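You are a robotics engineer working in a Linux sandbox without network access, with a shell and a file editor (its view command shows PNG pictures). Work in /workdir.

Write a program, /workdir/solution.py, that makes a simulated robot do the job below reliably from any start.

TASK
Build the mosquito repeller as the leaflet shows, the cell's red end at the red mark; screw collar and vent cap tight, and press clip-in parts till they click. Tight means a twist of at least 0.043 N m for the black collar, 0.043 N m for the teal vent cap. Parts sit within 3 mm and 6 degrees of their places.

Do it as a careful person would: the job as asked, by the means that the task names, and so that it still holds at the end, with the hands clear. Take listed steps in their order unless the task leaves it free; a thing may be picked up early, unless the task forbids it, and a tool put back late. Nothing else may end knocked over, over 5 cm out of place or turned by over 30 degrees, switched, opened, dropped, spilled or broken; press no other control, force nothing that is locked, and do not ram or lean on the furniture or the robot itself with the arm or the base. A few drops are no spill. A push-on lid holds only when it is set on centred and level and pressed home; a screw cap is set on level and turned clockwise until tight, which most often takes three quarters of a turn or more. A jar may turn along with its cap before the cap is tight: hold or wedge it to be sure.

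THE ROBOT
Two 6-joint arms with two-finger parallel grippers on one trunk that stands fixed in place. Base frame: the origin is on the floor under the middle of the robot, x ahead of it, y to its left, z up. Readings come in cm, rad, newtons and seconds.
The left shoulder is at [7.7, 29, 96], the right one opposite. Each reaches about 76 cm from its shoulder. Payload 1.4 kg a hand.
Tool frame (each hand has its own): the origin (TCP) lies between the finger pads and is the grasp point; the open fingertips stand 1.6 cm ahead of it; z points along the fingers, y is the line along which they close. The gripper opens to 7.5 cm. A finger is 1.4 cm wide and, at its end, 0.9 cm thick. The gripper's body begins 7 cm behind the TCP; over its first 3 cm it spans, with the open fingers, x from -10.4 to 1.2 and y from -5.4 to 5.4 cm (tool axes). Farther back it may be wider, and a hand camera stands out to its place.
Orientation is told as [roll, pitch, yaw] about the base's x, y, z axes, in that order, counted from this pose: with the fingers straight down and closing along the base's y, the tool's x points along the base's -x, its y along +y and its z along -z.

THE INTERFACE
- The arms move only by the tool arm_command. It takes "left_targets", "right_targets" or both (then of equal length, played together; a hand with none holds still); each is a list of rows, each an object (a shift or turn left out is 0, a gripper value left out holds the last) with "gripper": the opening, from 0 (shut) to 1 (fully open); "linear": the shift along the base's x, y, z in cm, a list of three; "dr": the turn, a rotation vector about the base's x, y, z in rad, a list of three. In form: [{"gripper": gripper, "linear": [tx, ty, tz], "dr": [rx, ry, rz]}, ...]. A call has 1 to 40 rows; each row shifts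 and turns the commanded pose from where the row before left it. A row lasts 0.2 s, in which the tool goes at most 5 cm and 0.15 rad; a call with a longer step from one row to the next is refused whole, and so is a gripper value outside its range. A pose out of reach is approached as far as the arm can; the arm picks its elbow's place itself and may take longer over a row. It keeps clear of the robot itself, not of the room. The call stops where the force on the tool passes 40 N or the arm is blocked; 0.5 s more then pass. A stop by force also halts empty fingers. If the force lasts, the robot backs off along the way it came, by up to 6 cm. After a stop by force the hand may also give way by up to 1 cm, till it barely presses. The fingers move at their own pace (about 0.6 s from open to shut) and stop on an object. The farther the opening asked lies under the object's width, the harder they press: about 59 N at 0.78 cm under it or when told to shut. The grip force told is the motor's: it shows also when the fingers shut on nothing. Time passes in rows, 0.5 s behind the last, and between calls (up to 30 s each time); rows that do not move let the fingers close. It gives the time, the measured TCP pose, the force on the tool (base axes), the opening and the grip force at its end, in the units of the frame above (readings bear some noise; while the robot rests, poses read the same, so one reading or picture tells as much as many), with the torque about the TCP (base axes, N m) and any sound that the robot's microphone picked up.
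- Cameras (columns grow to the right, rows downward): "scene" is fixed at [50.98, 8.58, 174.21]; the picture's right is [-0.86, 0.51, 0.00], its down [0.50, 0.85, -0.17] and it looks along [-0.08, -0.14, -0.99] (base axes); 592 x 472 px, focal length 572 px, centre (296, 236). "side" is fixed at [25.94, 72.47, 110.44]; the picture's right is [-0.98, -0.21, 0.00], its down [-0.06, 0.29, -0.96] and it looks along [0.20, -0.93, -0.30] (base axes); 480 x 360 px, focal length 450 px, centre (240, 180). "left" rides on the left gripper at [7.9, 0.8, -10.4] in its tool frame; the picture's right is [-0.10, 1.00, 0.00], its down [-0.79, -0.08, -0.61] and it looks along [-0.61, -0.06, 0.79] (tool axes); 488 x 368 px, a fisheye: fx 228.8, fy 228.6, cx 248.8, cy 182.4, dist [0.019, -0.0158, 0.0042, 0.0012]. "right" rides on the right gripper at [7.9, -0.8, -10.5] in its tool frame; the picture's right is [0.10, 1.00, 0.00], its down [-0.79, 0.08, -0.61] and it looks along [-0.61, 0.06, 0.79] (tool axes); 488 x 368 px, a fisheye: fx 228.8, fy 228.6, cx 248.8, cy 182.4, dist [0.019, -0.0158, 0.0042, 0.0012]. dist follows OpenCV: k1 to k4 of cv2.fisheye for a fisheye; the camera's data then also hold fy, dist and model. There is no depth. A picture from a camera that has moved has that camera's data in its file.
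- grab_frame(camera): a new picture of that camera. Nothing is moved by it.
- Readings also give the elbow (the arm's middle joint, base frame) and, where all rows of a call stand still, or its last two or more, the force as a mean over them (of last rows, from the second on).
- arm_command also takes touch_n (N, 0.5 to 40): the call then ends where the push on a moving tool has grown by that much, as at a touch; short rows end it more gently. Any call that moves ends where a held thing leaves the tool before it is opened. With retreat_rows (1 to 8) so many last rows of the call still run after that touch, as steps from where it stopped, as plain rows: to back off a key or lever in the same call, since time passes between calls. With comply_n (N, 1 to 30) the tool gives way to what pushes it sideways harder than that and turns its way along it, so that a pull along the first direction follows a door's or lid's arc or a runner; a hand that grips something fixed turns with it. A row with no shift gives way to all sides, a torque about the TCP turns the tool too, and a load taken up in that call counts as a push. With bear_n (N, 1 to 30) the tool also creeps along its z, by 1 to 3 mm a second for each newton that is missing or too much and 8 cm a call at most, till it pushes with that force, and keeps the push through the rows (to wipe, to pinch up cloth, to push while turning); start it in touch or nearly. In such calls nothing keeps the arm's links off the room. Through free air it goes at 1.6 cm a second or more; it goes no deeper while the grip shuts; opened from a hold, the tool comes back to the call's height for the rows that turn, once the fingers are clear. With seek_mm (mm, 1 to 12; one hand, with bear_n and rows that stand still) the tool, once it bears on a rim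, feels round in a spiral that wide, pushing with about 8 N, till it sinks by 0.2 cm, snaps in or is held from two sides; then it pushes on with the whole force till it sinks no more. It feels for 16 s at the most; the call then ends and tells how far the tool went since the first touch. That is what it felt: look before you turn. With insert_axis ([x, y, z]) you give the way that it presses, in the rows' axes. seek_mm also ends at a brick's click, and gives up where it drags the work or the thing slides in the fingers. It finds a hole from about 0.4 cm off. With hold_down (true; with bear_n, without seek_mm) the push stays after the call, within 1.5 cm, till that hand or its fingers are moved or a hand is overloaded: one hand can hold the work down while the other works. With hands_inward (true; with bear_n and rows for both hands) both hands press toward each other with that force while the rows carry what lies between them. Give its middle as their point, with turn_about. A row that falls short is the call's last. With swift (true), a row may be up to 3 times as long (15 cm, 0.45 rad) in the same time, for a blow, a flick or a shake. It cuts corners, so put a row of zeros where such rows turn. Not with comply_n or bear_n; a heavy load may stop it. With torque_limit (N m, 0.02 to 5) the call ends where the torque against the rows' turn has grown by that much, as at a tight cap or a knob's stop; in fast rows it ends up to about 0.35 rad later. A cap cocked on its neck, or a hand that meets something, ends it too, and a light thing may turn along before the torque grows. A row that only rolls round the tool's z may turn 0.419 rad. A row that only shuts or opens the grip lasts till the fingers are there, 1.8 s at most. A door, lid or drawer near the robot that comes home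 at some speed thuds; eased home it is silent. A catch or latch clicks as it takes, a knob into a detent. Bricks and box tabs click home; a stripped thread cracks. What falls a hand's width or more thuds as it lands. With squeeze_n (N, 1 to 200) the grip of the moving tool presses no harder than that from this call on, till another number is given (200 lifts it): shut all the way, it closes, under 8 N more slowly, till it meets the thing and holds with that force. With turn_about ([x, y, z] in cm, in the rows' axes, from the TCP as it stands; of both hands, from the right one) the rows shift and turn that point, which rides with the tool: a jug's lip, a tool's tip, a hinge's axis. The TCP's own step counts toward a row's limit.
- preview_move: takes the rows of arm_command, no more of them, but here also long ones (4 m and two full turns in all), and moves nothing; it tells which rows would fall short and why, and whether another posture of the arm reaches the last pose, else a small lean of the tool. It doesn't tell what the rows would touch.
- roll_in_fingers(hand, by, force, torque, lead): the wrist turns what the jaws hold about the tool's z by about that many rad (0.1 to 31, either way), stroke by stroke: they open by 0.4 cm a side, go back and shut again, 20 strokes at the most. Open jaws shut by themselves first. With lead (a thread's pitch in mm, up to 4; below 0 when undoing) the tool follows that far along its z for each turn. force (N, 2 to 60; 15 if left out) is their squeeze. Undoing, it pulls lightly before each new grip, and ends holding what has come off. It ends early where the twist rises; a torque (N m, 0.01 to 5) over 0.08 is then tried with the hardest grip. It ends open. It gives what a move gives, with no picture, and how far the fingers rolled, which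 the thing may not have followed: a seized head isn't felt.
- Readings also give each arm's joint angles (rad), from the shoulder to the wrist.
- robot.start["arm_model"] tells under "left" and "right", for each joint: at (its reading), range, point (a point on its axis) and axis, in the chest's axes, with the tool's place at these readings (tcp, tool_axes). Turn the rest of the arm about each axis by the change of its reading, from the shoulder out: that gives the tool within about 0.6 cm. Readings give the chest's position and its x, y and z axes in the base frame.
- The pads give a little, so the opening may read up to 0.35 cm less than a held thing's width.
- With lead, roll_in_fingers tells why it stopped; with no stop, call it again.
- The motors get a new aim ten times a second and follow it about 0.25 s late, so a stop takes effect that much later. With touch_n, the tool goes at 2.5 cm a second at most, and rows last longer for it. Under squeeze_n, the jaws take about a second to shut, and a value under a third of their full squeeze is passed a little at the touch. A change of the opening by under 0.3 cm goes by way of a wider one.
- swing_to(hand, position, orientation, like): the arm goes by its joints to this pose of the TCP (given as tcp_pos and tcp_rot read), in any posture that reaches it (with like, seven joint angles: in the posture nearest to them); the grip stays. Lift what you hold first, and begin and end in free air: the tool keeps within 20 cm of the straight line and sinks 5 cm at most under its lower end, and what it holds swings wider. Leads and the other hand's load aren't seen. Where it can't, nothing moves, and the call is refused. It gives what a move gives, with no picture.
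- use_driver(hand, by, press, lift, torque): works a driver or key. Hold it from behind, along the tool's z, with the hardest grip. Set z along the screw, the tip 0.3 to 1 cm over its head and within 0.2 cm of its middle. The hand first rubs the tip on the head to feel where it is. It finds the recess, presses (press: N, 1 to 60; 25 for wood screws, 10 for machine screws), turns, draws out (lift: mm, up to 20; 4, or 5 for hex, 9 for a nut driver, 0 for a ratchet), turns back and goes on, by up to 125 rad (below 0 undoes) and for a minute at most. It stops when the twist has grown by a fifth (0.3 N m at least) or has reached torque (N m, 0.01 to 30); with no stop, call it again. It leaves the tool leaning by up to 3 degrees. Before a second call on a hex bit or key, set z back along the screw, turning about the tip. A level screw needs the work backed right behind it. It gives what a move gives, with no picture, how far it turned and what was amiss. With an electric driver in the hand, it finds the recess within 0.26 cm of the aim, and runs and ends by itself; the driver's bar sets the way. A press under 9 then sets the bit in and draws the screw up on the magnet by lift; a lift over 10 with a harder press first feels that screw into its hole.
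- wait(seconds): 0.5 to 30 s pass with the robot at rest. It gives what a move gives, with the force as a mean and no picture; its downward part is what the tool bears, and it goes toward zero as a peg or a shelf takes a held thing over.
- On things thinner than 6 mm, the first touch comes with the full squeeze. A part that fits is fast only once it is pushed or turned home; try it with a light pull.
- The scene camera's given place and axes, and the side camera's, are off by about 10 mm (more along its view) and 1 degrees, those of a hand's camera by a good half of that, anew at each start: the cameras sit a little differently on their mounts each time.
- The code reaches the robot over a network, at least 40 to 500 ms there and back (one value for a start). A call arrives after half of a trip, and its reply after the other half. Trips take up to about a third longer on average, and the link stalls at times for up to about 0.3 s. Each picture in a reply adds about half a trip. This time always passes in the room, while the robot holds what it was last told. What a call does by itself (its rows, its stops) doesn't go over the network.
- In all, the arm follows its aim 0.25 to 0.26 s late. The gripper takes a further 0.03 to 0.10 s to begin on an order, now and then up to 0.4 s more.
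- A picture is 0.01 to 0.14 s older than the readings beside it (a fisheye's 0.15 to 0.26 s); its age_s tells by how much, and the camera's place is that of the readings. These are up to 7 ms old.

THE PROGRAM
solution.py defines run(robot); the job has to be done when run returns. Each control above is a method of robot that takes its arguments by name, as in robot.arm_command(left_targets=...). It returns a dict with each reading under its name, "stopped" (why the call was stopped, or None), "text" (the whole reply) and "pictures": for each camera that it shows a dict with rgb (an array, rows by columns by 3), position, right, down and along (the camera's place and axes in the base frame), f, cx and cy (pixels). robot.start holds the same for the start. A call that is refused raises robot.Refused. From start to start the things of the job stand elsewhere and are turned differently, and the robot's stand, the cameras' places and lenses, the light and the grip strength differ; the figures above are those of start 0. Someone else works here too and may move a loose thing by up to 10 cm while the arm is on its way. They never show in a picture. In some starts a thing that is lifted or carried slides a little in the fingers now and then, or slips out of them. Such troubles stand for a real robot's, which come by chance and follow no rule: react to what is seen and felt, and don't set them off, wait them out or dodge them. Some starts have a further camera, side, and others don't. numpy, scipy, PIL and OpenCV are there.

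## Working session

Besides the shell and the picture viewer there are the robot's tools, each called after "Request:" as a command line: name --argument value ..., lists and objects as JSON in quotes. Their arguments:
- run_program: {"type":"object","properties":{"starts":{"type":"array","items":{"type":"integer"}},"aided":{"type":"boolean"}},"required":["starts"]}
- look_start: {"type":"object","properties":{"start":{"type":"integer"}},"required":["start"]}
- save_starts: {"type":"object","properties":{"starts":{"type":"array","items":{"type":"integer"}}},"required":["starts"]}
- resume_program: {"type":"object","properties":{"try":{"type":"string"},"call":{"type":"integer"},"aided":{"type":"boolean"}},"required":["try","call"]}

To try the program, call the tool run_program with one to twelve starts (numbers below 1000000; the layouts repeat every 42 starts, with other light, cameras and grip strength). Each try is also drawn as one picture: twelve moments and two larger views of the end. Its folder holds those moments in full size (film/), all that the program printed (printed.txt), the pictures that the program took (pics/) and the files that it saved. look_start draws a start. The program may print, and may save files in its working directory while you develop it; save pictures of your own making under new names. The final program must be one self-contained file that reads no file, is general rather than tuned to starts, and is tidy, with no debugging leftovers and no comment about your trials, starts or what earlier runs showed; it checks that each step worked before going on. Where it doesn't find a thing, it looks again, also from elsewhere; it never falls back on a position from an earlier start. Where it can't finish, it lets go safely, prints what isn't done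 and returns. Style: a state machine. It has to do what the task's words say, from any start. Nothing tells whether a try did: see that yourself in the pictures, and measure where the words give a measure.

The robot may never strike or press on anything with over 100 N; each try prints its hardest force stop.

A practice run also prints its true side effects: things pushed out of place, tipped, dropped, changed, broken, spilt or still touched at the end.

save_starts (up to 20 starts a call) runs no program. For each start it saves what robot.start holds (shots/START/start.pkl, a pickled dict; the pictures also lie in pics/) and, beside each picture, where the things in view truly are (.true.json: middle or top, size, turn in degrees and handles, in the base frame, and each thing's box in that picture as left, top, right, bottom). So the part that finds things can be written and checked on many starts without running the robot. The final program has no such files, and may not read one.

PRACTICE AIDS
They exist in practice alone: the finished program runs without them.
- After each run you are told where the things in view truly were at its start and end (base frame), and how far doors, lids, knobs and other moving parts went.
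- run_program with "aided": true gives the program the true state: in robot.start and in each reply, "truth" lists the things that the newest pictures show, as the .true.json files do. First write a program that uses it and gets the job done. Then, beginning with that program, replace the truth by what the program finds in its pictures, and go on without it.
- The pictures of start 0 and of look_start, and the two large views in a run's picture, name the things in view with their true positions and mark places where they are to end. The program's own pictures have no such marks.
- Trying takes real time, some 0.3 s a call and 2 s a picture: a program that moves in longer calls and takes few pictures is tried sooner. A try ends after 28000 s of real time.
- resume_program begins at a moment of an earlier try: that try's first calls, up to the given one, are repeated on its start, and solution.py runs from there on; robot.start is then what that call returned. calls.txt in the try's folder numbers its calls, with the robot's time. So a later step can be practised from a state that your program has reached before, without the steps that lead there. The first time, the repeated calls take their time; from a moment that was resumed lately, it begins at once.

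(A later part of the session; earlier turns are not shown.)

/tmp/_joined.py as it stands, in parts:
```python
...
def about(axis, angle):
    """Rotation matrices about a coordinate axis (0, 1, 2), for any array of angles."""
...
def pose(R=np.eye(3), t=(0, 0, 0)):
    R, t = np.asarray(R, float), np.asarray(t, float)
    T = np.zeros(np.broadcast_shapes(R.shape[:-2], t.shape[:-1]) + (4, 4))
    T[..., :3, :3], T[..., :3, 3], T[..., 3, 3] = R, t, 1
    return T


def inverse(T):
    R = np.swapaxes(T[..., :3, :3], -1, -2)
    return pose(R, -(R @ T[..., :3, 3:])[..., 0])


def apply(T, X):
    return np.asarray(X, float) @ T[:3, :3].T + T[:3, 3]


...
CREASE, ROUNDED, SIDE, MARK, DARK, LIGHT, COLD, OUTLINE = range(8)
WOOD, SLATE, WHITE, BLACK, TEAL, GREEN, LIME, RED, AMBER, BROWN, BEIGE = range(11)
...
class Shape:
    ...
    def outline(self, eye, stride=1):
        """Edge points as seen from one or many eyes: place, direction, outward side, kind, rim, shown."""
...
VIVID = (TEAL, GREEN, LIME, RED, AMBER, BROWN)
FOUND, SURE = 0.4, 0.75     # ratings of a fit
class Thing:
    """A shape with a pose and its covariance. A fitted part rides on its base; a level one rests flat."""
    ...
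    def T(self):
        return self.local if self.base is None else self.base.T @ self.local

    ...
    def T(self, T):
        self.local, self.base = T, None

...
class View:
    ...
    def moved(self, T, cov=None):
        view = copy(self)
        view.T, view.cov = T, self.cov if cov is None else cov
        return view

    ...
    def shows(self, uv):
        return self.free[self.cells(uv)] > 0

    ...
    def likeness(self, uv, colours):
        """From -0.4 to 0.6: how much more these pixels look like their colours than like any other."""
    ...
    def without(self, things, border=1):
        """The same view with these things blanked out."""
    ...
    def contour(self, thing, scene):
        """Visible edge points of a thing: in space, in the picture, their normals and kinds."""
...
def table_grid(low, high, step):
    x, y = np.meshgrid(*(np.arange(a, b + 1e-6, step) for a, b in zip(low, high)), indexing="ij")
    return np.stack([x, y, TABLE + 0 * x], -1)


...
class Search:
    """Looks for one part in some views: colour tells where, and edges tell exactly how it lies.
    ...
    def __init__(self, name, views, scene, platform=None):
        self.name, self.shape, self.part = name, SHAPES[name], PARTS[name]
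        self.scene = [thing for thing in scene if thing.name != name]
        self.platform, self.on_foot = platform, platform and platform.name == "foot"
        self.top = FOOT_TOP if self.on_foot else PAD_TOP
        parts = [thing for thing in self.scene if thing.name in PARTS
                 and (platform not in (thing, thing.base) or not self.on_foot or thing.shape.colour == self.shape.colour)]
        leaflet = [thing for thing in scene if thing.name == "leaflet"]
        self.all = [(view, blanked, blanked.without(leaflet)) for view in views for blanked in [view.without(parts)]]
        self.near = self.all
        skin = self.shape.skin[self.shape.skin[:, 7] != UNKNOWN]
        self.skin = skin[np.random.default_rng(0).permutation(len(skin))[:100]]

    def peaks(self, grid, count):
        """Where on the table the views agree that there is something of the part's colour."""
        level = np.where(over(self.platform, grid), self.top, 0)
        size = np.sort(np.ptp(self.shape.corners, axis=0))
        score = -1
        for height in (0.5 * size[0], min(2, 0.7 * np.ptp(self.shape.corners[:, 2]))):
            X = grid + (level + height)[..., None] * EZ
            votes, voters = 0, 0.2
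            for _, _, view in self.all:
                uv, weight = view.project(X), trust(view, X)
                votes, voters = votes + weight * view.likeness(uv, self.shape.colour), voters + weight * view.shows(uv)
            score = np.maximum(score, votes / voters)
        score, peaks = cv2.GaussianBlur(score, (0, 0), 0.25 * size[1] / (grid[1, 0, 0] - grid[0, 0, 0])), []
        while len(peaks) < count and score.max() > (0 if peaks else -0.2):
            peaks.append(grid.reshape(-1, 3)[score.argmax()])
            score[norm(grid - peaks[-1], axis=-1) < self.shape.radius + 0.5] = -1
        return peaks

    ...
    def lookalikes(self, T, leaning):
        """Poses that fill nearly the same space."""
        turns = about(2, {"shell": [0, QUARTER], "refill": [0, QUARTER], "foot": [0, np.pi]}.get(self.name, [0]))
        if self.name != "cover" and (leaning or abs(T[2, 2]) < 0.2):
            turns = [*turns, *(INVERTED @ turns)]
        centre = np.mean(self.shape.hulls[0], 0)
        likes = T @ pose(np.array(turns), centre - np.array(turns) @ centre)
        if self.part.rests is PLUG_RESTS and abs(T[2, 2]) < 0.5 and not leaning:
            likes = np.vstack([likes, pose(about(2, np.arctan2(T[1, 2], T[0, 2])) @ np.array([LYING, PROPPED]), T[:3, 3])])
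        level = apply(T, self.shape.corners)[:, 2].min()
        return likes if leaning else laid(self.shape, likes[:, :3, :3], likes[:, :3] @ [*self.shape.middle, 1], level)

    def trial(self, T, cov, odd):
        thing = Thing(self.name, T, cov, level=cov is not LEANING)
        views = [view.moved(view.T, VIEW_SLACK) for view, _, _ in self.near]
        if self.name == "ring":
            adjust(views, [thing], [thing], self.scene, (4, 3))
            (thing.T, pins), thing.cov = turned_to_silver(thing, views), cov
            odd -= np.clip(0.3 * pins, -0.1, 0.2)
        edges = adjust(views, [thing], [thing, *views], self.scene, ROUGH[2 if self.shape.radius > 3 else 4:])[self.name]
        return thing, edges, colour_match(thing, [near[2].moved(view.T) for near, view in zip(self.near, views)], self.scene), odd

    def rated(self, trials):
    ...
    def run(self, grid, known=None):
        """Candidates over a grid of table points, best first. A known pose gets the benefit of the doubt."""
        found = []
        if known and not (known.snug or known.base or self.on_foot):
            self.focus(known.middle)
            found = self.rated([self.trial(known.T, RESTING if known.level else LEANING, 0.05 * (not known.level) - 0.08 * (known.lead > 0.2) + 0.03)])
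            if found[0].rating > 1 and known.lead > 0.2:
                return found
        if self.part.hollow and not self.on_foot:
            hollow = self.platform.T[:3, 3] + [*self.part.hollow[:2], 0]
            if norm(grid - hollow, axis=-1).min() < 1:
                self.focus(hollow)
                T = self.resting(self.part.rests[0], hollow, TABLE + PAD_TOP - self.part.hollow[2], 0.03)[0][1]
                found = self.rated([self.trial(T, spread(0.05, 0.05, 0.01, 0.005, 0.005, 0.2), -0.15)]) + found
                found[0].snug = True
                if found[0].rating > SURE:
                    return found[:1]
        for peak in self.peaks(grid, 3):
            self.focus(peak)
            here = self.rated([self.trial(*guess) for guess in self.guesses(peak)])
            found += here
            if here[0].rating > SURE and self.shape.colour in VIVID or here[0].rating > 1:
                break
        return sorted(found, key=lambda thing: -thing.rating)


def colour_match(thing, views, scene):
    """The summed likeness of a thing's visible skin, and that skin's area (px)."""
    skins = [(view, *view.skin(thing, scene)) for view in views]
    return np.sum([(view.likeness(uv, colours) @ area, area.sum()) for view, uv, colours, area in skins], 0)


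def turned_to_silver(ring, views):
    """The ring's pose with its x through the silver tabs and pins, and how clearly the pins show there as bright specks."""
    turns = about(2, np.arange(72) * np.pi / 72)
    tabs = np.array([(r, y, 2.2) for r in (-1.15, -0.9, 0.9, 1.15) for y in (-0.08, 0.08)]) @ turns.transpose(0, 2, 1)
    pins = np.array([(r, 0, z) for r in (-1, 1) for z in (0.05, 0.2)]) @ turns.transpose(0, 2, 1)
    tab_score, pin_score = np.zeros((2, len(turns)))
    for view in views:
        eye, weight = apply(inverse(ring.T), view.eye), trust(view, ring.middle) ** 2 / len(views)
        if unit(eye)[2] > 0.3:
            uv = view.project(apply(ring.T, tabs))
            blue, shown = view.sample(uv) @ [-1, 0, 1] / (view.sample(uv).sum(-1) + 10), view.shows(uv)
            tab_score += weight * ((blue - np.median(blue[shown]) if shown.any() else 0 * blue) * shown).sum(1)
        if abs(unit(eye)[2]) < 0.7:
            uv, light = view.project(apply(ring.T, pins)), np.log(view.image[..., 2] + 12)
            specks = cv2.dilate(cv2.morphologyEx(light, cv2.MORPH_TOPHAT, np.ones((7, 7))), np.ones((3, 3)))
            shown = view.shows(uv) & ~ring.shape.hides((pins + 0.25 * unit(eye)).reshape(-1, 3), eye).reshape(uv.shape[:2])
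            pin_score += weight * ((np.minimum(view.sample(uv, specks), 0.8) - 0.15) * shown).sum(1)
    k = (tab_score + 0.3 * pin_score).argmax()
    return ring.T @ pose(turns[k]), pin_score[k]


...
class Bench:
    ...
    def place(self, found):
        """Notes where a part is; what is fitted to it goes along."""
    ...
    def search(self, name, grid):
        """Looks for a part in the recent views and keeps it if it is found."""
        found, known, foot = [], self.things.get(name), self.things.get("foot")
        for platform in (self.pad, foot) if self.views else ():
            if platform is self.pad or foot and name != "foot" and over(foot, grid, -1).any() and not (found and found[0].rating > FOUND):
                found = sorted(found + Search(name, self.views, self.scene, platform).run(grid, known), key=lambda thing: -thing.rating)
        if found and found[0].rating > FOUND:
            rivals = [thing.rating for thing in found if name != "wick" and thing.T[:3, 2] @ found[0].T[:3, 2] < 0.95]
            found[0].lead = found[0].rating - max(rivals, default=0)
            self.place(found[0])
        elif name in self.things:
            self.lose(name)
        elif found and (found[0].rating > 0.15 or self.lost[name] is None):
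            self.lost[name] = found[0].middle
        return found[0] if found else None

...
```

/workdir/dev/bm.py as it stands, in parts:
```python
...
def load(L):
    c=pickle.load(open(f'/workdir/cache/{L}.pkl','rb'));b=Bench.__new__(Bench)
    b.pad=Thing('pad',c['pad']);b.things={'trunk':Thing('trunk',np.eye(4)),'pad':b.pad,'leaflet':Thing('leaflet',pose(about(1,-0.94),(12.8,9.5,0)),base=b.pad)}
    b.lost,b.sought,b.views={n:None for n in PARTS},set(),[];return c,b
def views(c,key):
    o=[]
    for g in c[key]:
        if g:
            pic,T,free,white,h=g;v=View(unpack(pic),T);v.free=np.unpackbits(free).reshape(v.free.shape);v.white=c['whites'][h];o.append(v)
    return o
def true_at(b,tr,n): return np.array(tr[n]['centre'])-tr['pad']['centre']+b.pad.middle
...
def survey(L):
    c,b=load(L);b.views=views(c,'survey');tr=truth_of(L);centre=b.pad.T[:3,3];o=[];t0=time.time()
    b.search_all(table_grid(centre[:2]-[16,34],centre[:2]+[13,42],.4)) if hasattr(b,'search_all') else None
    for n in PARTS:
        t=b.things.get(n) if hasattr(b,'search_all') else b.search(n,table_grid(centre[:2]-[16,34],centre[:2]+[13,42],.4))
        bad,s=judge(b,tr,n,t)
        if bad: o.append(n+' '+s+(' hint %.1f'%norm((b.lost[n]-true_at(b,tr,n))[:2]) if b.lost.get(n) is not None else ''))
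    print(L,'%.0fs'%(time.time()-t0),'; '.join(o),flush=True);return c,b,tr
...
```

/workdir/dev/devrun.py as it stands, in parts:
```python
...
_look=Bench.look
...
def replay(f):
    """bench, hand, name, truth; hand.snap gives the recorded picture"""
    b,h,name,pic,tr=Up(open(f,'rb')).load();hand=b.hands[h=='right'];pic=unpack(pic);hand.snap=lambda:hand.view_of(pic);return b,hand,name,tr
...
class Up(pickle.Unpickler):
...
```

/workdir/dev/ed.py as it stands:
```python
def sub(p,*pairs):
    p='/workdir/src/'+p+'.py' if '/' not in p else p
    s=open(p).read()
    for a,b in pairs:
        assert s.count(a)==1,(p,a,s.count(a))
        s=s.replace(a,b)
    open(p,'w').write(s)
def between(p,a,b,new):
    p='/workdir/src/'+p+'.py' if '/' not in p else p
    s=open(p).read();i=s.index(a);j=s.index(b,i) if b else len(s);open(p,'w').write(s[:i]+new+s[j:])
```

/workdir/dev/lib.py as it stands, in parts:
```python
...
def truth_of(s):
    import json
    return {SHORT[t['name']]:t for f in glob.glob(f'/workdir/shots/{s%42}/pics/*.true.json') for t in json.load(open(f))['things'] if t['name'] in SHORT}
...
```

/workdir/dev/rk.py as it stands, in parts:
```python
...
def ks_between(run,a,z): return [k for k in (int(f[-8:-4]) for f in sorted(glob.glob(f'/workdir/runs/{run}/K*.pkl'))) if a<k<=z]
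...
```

View /workdir/v/a.png

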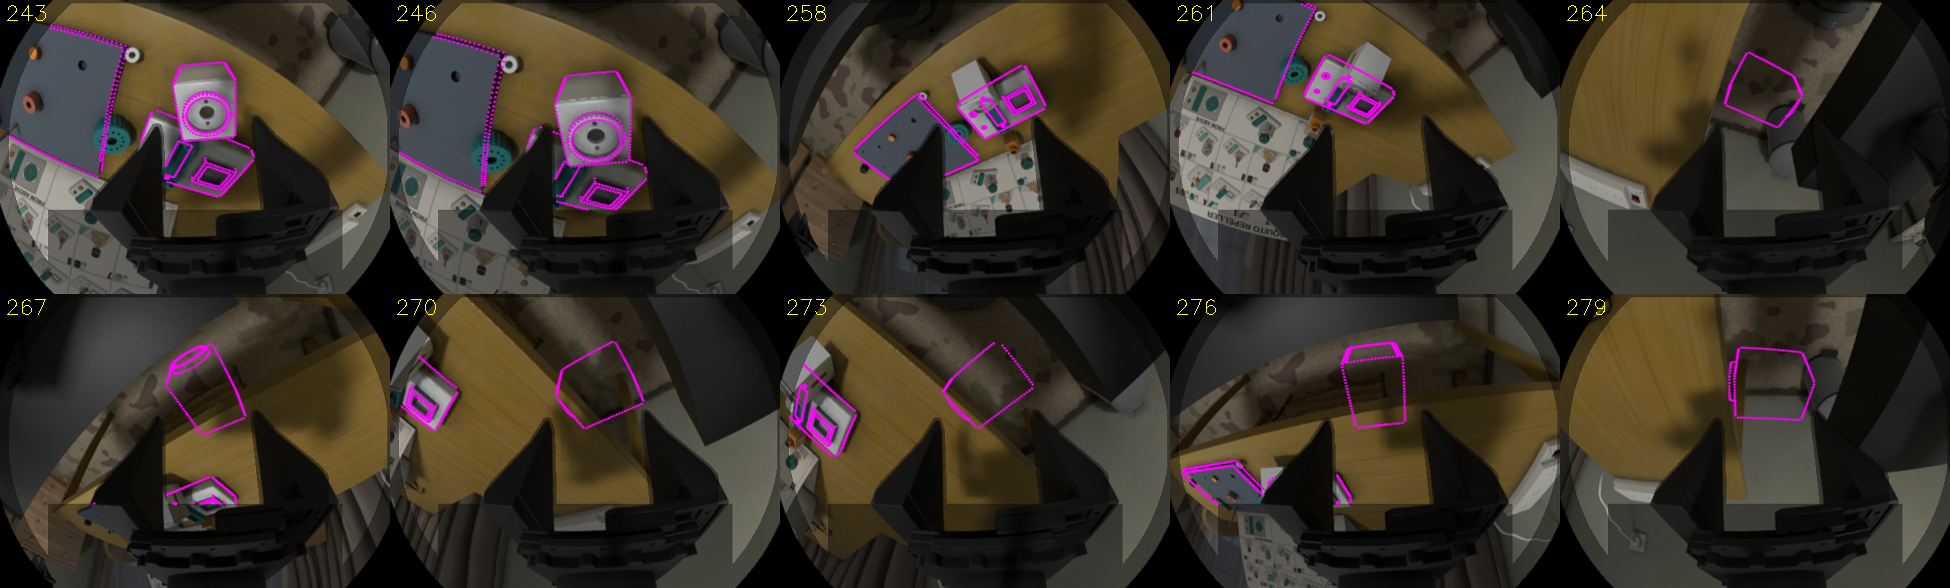

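```bash
cd /workdir/dev; cat bm.py bi.py; ls -d ../runs/0[34]* | cut -c9-11 | uniq -c | tr '\n' ' '; du -sh ../runs; df -h /workdir | tail -1; free -g | head -2
```

```text
"""perception benchmark on cached views"""
import sys;sys.path.insert(0,'/workdir/dev')
from lib import *
LAY=sorted(int(os.path.basename(f)[:-4]) for f in glob.glob('/workdir/cache/*.pkl'))
def load(L):
    c=pickle.load(open(f'/workdir/cache/{L}.pkl','rb'));b=Bench.__new__(Bench)
    b.pad=Thing('pad',c['pad']);b.things={'trunk':Thing('trunk',np.eye(4)),'pad':b.pad,'leaflet':Thing('leaflet',pose(about(1,-0.94),(12.8,9.5,0)),base=b.pad)}
    b.lost,b.sought,b.views={n:None for n in PARTS},set(),[];return c,b
def views(c,key):
    o=[]
    for g in c[key]:
        if g:
            pic,T,free,white,h=g;v=View(unpack(pic),T);v.free=np.unpackbits(free).reshape(v.free.shape);v.white=c['whites'][h];o.append(v)
    return o
def true_at(b,tr,n): return np.array(tr[n]['centre'])-tr['pad']['centre']+b.pad.middle
def tilt(t): return np.degrees(np.arccos(np.clip(t.T[2,2],-1,1)))
def judge(b,tr,n,t):
    if t is None: return True,'none'
    X=apply(t.T,t.shape.corners);d=norm(((X.min(0)+X.max(0))/2-true_at(b,tr,n))[:2]);d=min(d,norm((t.middle-true_at(b,tr,n))[:2]));a=tilt(t)-tr[n]['tilt']
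    if n=='wick': a=min(abs(a),abs(180-tilt(t)-tr[n]['tilt']))
    y=wrap(np.degrees(np.arctan2(t.T[1,0],t.T[0,0]))-tr[n]['yaw'],360/PARTS[n].turns) if PARTS[n].turns and tr[n]['tilt']<30 else 0
    return d>.35 or abs(a)>8 or abs(y)>7 or t.rating<FOUND,f"r{t.rating:.2f} lead{t.lead:.2f} d{d:.1f} t{tilt(t):.0f}/{tr[n]['tilt']}"+(f' y{y:.0f}' if abs(y)>4 else '')
def survey(L):
    c,b=load(L);b.views=views(c,'survey');tr=truth_of(L);centre=b.pad.T[:3,3];o=[];t0=time.time()
    b.search_all(table_grid(centre[:2]-[16,34],centre[:2]+[13,42],.4)) if hasattr(b,'search_all') else None
    for n in PARTS:
        t=b.things.get(n) if hasattr(b,'search_all') else b.search(n,table_grid(centre[:2]-[16,34],centre[:2]+[13,42],.4))
        bad,s=judge(b,tr,n,t)
        if bad: o.append(n+' '+s+(' hint %.1f'%norm((b.lost[n]-true_at(b,tr,n))[:2]) if b.lost.get(n) is not None else ''))
    print(L,'%.0fs'%(time.time()-t0),'; '.join(o),flush=True);return c,b,tr
if __name__=='__main__':
    for L in [int(a) for a in sys.argv[2:]] or LAY[int(sys.argv[1])::2]: survey(L)
"""inspect benchmark"""
from bm import *
def scene_of(b,c,tr,n):
    for k,T in c[n+'_scene'].items():
        t=Thing(k,T)
        if k in tr and norm((t.middle-true_at(b,tr,k))[:2])<1.5: b.place(t)
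def inspect(L,only=None,odd=False):
    c,b=load(L);tr=truth_of(L)
    for n in [k for k in c if k in PARTS and only in(None,k)]:
        if (L,n) in((32,'button'),) or odd and abs(tr[n]['tilt'])<4: continue
        vs=views(c,n);o=[];p=true_at(b,tr,n);t0=time.time();anybad=False
        for k in(2,4,6):
            if len(vs)<k: break
            scene_of(b,c,tr,n);b.things.pop(n,None);b.lost[n]=None
            b.views=vs[:k];t=b.search(n,table_grid(p[:2]-2,p[:2]+2,.3));bad,s=judge(b,tr,n,t);o.append('XO'[not bad]+' '+s);anybad|=bad or t.rating<SURE
            if t and t.rating>SURE and t.lead>.2 and not bad: break
        if anybad or len(o)>1 or abs(tr[n]['tilt'])>4: print(L,n,'%.0fs'%(time.time()-t0),' | '.join(o),flush=True)
if __name__=='__main__':
    for L in [int(a) for a in sys.argv[2:]] or [18,19,21,23,24,25,26,27,29,31,32,34][int(sys.argv[1])::2]: inspect(L)
      1 030       1 031       1 032       1 033       1 034       1 035       1 036      12 037      12 038       3 039       3 040      12 041      12 042      12 043       1 044 4.9G	../runs
/dev/vda        252G  6.6G   75G   9% /
               total        used        free      shared  buff/cache   available
Mem:               3           0           3           0           0           3
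```

```bash
cd /workdir/dev; export OMP_NUM_THREADS=1; mkdir -p ../cache2; cat > mk2.py <<'E'
from rk import *
from multiprocessing import Pool
def one(d):
    run=os.path.basename(d);ks=ks_between(run,0,30)[:8];out=[];whites={}
    for k in ks:
        b,h,nm,tr=replay(f'{d}/K{k:04d}.pkl')
        if any(n in PARTS for n in b.things): break
        b.views=[];h.held=None;pic=Up(open(f'{d}/K{k:04d}.pkl','rb')).load()[3];v=D._look(b,h,None);whites[h.name]=h.white.copy()
        if b.views: out.append((pic,v.T,np.packbits(v.free),None,h.name))
    pickle.dump({'survey':out,'pad':b.pad.T,'whites':whites},open(f'/workdir/cache2/{int(run.split("start")[1])}.pkl','wb'));return len(out)
if __name__=='__main__':
    with Pool(2) as p: print(p.map(one,[d for r in sys.argv[1:] for d in sorted(glob.glob(f'/workdir/runs/{r}_*'))],1))
E
time python3 mk2.py 037 038 041 042 043
sed -i "s#c=pickle.load(open(f'/workdir/cache/{L}.pkl','rb'))#c=pickle.load(open(f'/workdir/cache{2*(L>41) or \"\"}/{L}.pkl','rb'))#" bm.py
cat > pk.py <<'E'
"""rank of the true place among the colour peaks"""
from bm import *
from multiprocessing import Pool
LAY2=sorted(int(os.path.basename(f)[:-4]) for f in glob.glob('/workdir/cache2/*.pkl'))
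def one(L):
    c,b=load(L);b.views=views(c,'survey');tr=truth_of(L);centre=b.pad.T[:3,3];o={}
    grid=table_grid(centre[:2]-[16,34],centre[:2]+[13,42],.4)
    for n in PARTS:
        p=true_at(b,tr,n)
        if n in NAMES_:
            P=Search(n,b.views,b.scene,b.pad).peaks(grid,8);d=[norm((q-p)[:2]) for q in P];near=[k for k,x in enumerate(d) if x<.8+.45*SHAPES[n].radius]
            o[n]=near[0] if near else 'x%d/%.1f'%(len(P),min(d,default=99))
        R=about(2,np.radians(tr[n]['yaw']))@(about(0,-QUARTER) if n=='cell' else about(1,np.radians(tr[n]['tilt'])));b.place(Thing(n,pose(R,p-R@SHAPES[n].middle)))
    return o
NAMES_=sys.argv[1].split(',') if sys.argv[1]!='all' else PARTS
if __name__=='__main__':
    with Pool(2) as p: R=p.map(one,LAY2,1)
    for n in NAMES_: print(n,*[f'{L}:{r[n]}' for L,r in zip(LAY2,R) if r[n]!=0])
E
time python3 pk.py all
```

```text
[8, 8, 8, 8, 8, 8, 8, 8, 8, 8, 8, 8, 8, 8, 8, 8, 8, 8, 8, 8, 8, 8, 8, 8, 8, 8, 8, 8, 8, 8, 8, 8, 8, 8, 8, 8, 8, 8, 8, 8, 8, 8, 8, 8, 8, 8, 8, 8, 8, 8, 8, 8, 8, 8, 8, 8, 8, 8, 8, 8]
foot 774:x3/22.5
shell
cap
cover 343:1
refill 729:x8/47.3
cell
ring
collar 516:1 774:3
button
lens
holder
wick 343:1 344:1 350:7 505:1 514:2 516:x8/3.8 521:1 533:1 693:2 759:2 770:3 774:2
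real	1m15.226s
user	2m23.608s
sys	0m1.126s

real	0m31.928s
user	1m0.017s
sys	0m1.720s
```

```bash
cd /workdir/dev; export OMP_NUM_THREADS=1; cat > _e.py <<'E'
from ed import *
sub('h_find',("""        while len(peaks) < count and score.max() > (0 if peaks else -0.2):""","""        score[self.behind_leaflet(grid, 0.5 * size[0])] = -1
        while len(peaks) < count and score.max() > (0 if peaks and self.shape.colour in VIVID else -0.25):"""),
("""        leaflet = [thing for thing in scene if thing.name == "leaflet"]
        self.all = [(view, blanked, blanked.without(leaflet)) for view""","""        self.leaflets = [thing for thing in scene if thing.name == "leaflet"]
        self.all = [(view, blanked, blanked.without(self.leaflets)) for view"""),
("""    def peaks(self""","""    def behind_leaflet(self, X, inset=0.0):
        x, y, z = np.moveaxis(apply(inverse(self.leaflets[0].T), X), -1, 0)
        return (z < 0.8 * inset - 1) & (np.abs(y) < 19)

    def peaks(self"""),
("""        return thing, edges, colour_match(thing, [near[2].moved(view.T) for near, view in zip(self.near, views)], self.scene), odd
""","""        views = [near[2].moved(view.T) for near, view in zip(self.near, views)]
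        odd += 0.5 * self.behind_leaflet(apply(thing.T, self.shape.corners)).any()
        if self.shape.colour == WHITE:
            odd += max(halo(thing, views, self.scene) - 0.2, 0)
        return thing, edges, colour_match(thing, views, self.scene), odd
"""),
("""        for peak in self.peaks(grid, 3):""","""        for k, peak in enumerate(self.peaks(grid, 5)):"""),
("""            if here[0].rating > SURE and self.shape.colour in VIVID or here[0].rating > 1:
""","""            if max(thing.rating for thing in found) > (FOUND if k > 1 else SURE if self.shape.colour in VIVID else 1):
"""),
("""def turned_to_silver""","""def halo(thing, views, scene):
    \"\"\"From 0 to 1: how much the thing's colour goes on beyond its outline.\"\"\"
    total, count = 0, 10
    for view in views:
        _, uv, normal, kind = view.contour(thing, scene)
        beyond = (uv + 4 * normal)[kind == OUTLINE]
        shown = view.shows(beyond)
        total, count = total + (view.likeness(beyond, thing.shape.colour) + 0.4) @ shown, count + shown.sum()
    return total / count


def turned_to_silver"""),
("""        if self.name != "cover" and (leaning or abs(T[2, 2]) < 0.2):""","""        if leaning and self.name != "cover" or abs(T[2, 2]) < 0.2:"""))
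sub('j_bench',("not (found and found[0].rating > FOUND)","not (found and found[0].rating > SURE)"))
E
python3 _e.py; python3 pk.py foot,refill,collar; cat > _u.py <<'E'
from bm import *
import lib
H=[]
_h=lib.halo
def h(*a): r=_h(*a);H.append(r);return r
lib.halo=h
for L in (774,729): survey(L)
c,b=load(729);print(true_at(b,truth_of(729),'refill'),b.pad.middle)
E
python3 _u.py;  python3 rk.py 043_start780 shell 252-261 13; python3 rk.py 043_start780 cover 70-86 4.5; python3 rk.py 043_start780 cover 120-127 4.5
```

```text
foot 774:x8/7.0
refill 729:x8/47.3
collar 516:1 774:3
774 57s foot r-0.16 lead0.00 d4.4 t0/0 y-179 hint 4.4; collar r0.38 lead0.00 d0.1 t0/0 hint 0.1
729 65s refill r0.33 lead0.00 d58.3 t90/90 hint 58.3
[47.8 12.8 76.5] [50.  -7.  75.7]
[258, 261]
37 177.0 [37.2 18.9 79.6]
peaks [array([35.9, 19.1, 75. ]), array([24.2, 17.9, 75. ]), array([24.2, 31.7, 75. ])]
0.3 [-10.9 10.0 -18.0] [-0.08 -1.   -0.  ] [-0. -0.  1.] True
0.3 [-1.4 1.4 -18.0] [ 1.   -0.04  0.  ] [-0.  0.  1.] True
0.3 [-8.3 4.5 -9.0] [0. 0. 1.] [-1.   0.1  0. ] True
0.29 [-12.6 -4.7 -17.9] [0.01 1.   0.  ] [-0.  0. -1.] True
0.28 [-8.5 1.6 -18.0] [-1.    0.05 -0.  ] [ 0.  0. -1.] True
0.27 [-12.3 -9.4 -17.9] [-0.05 -1.    0.  ] [0. 0. 1.] True
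0.24 [-8.7 3.4 -21.0] [-1.    0.04 -0.  ] [-0.04 -1.    0.  ] True
0.23 [-10.2 1.6 -9.0] [ 0. -0. -1.] [-1.    0.02 -0.  ] True
[73, 83, 86]
90 -45.0 [38.1 -2.  80.8]
peaks [array([38.4, -1.4, 75. ]), array([42. ,  2.5, 75. ])]
0.66 [2.9 3.8 0.0] [-0.7  -0.71 -0.  ] [ 0.71 -0.7   0.  ] True
0.66 [-0.5 0.3 0.0] [0.71 0.7  0.  ] [-0.7   0.71 -0.  ] True
0.07 [-5.4 31.4 -34.5] [-0.41 -0.15  0.9 ] [-0.85 -0.31 -0.43] True
0.05 [20.7 30.6 -34.5] [-0. -0.  1.] [-0.82  0.57 -0.  ] True
0.05 [24.1 26.3 -34.5] [-0.33  0.29  0.9 ] [-0.68  0.59 -0.43] True
0.02 [30.9 19.8 -34.5] [-0. -0.  1.] [-0.55  0.84 -0.  ] True
-0.08 [16.6 35.5 -30.5] [ 0.86 -0.51 -0.  ] [-0. -0. -1.] True
-0.13 [11.6 10.7 0.0] [0.85 0.53 0.  ] [-0.53  0.85 -0.  ] True
[124, 127]
180 68.0 [38.1 -0.8 77.3]
peaks [array([37.2, -0.5, 75. ]), array([42.3, -1.7, 75. ])]
0.95 [-0.3 0.5 0.6] [-0. -0. -1.] [-0.38 -0.93  0.  ] True
0.83 [-0.4 0.2 1.6] [-0.01 -0.01 -1.  ] [-0.37 -0.93  0.01] False
0.74 [-0.5 -1.0 0.4] [-0.  0.  1.] [ 0.38  0.92 -0.  ] True
0.67 [-0.4 0.0 -2.0] [ 0.   -0.02  1.  ] [0.38 0.93 0.01] False
0.57 [-0.5 -0.3 0.5] [-0.16 -0.4   0.9 ] [-0.34 -0.84 -0.43] True
```

```bash
cd /workdir; ls; wc -l src/*.py; ls runs | tail -15; cat dev/stub_chain.py
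```

```text
build.py
cache
cache2
dev
mont.py
pics
runs
shots
solution.py
src
src_v023
src_v037
src_v039
src_v041
src_v043
start0
tru.py
v
   122 src/a_geometry.py
   293 src/b_arm.py
   184 src/c_shapes.py
   257 src/d_vision.py
    63 src/e_room.py
   249 src/f_hand.py
    63 src/g_parts.py
   247 src/h_find.py
   271 src/i_plan.py
   193 src/j_bench.py
   510 src/k_job.py
  2452 total
042_start746
042_start748
043_start759
043_start760
043_start769
043_start770
043_start774
043_start775
043_start777
043_start780
043_start782
043_start787
043_start790
043_start796
044_start31
import sys
sys.path.insert(0,'/workdir/dev')
import devrun as D
from devrun import *
D.QUIET=True;D.LIMIT=750
def run(robot):
    lib.MOST_TROUBLES=4
    job,state=begin(robot);job.todo=list(CHAINS[start_number()//42%4]);drive(job,state,skip=True)
```

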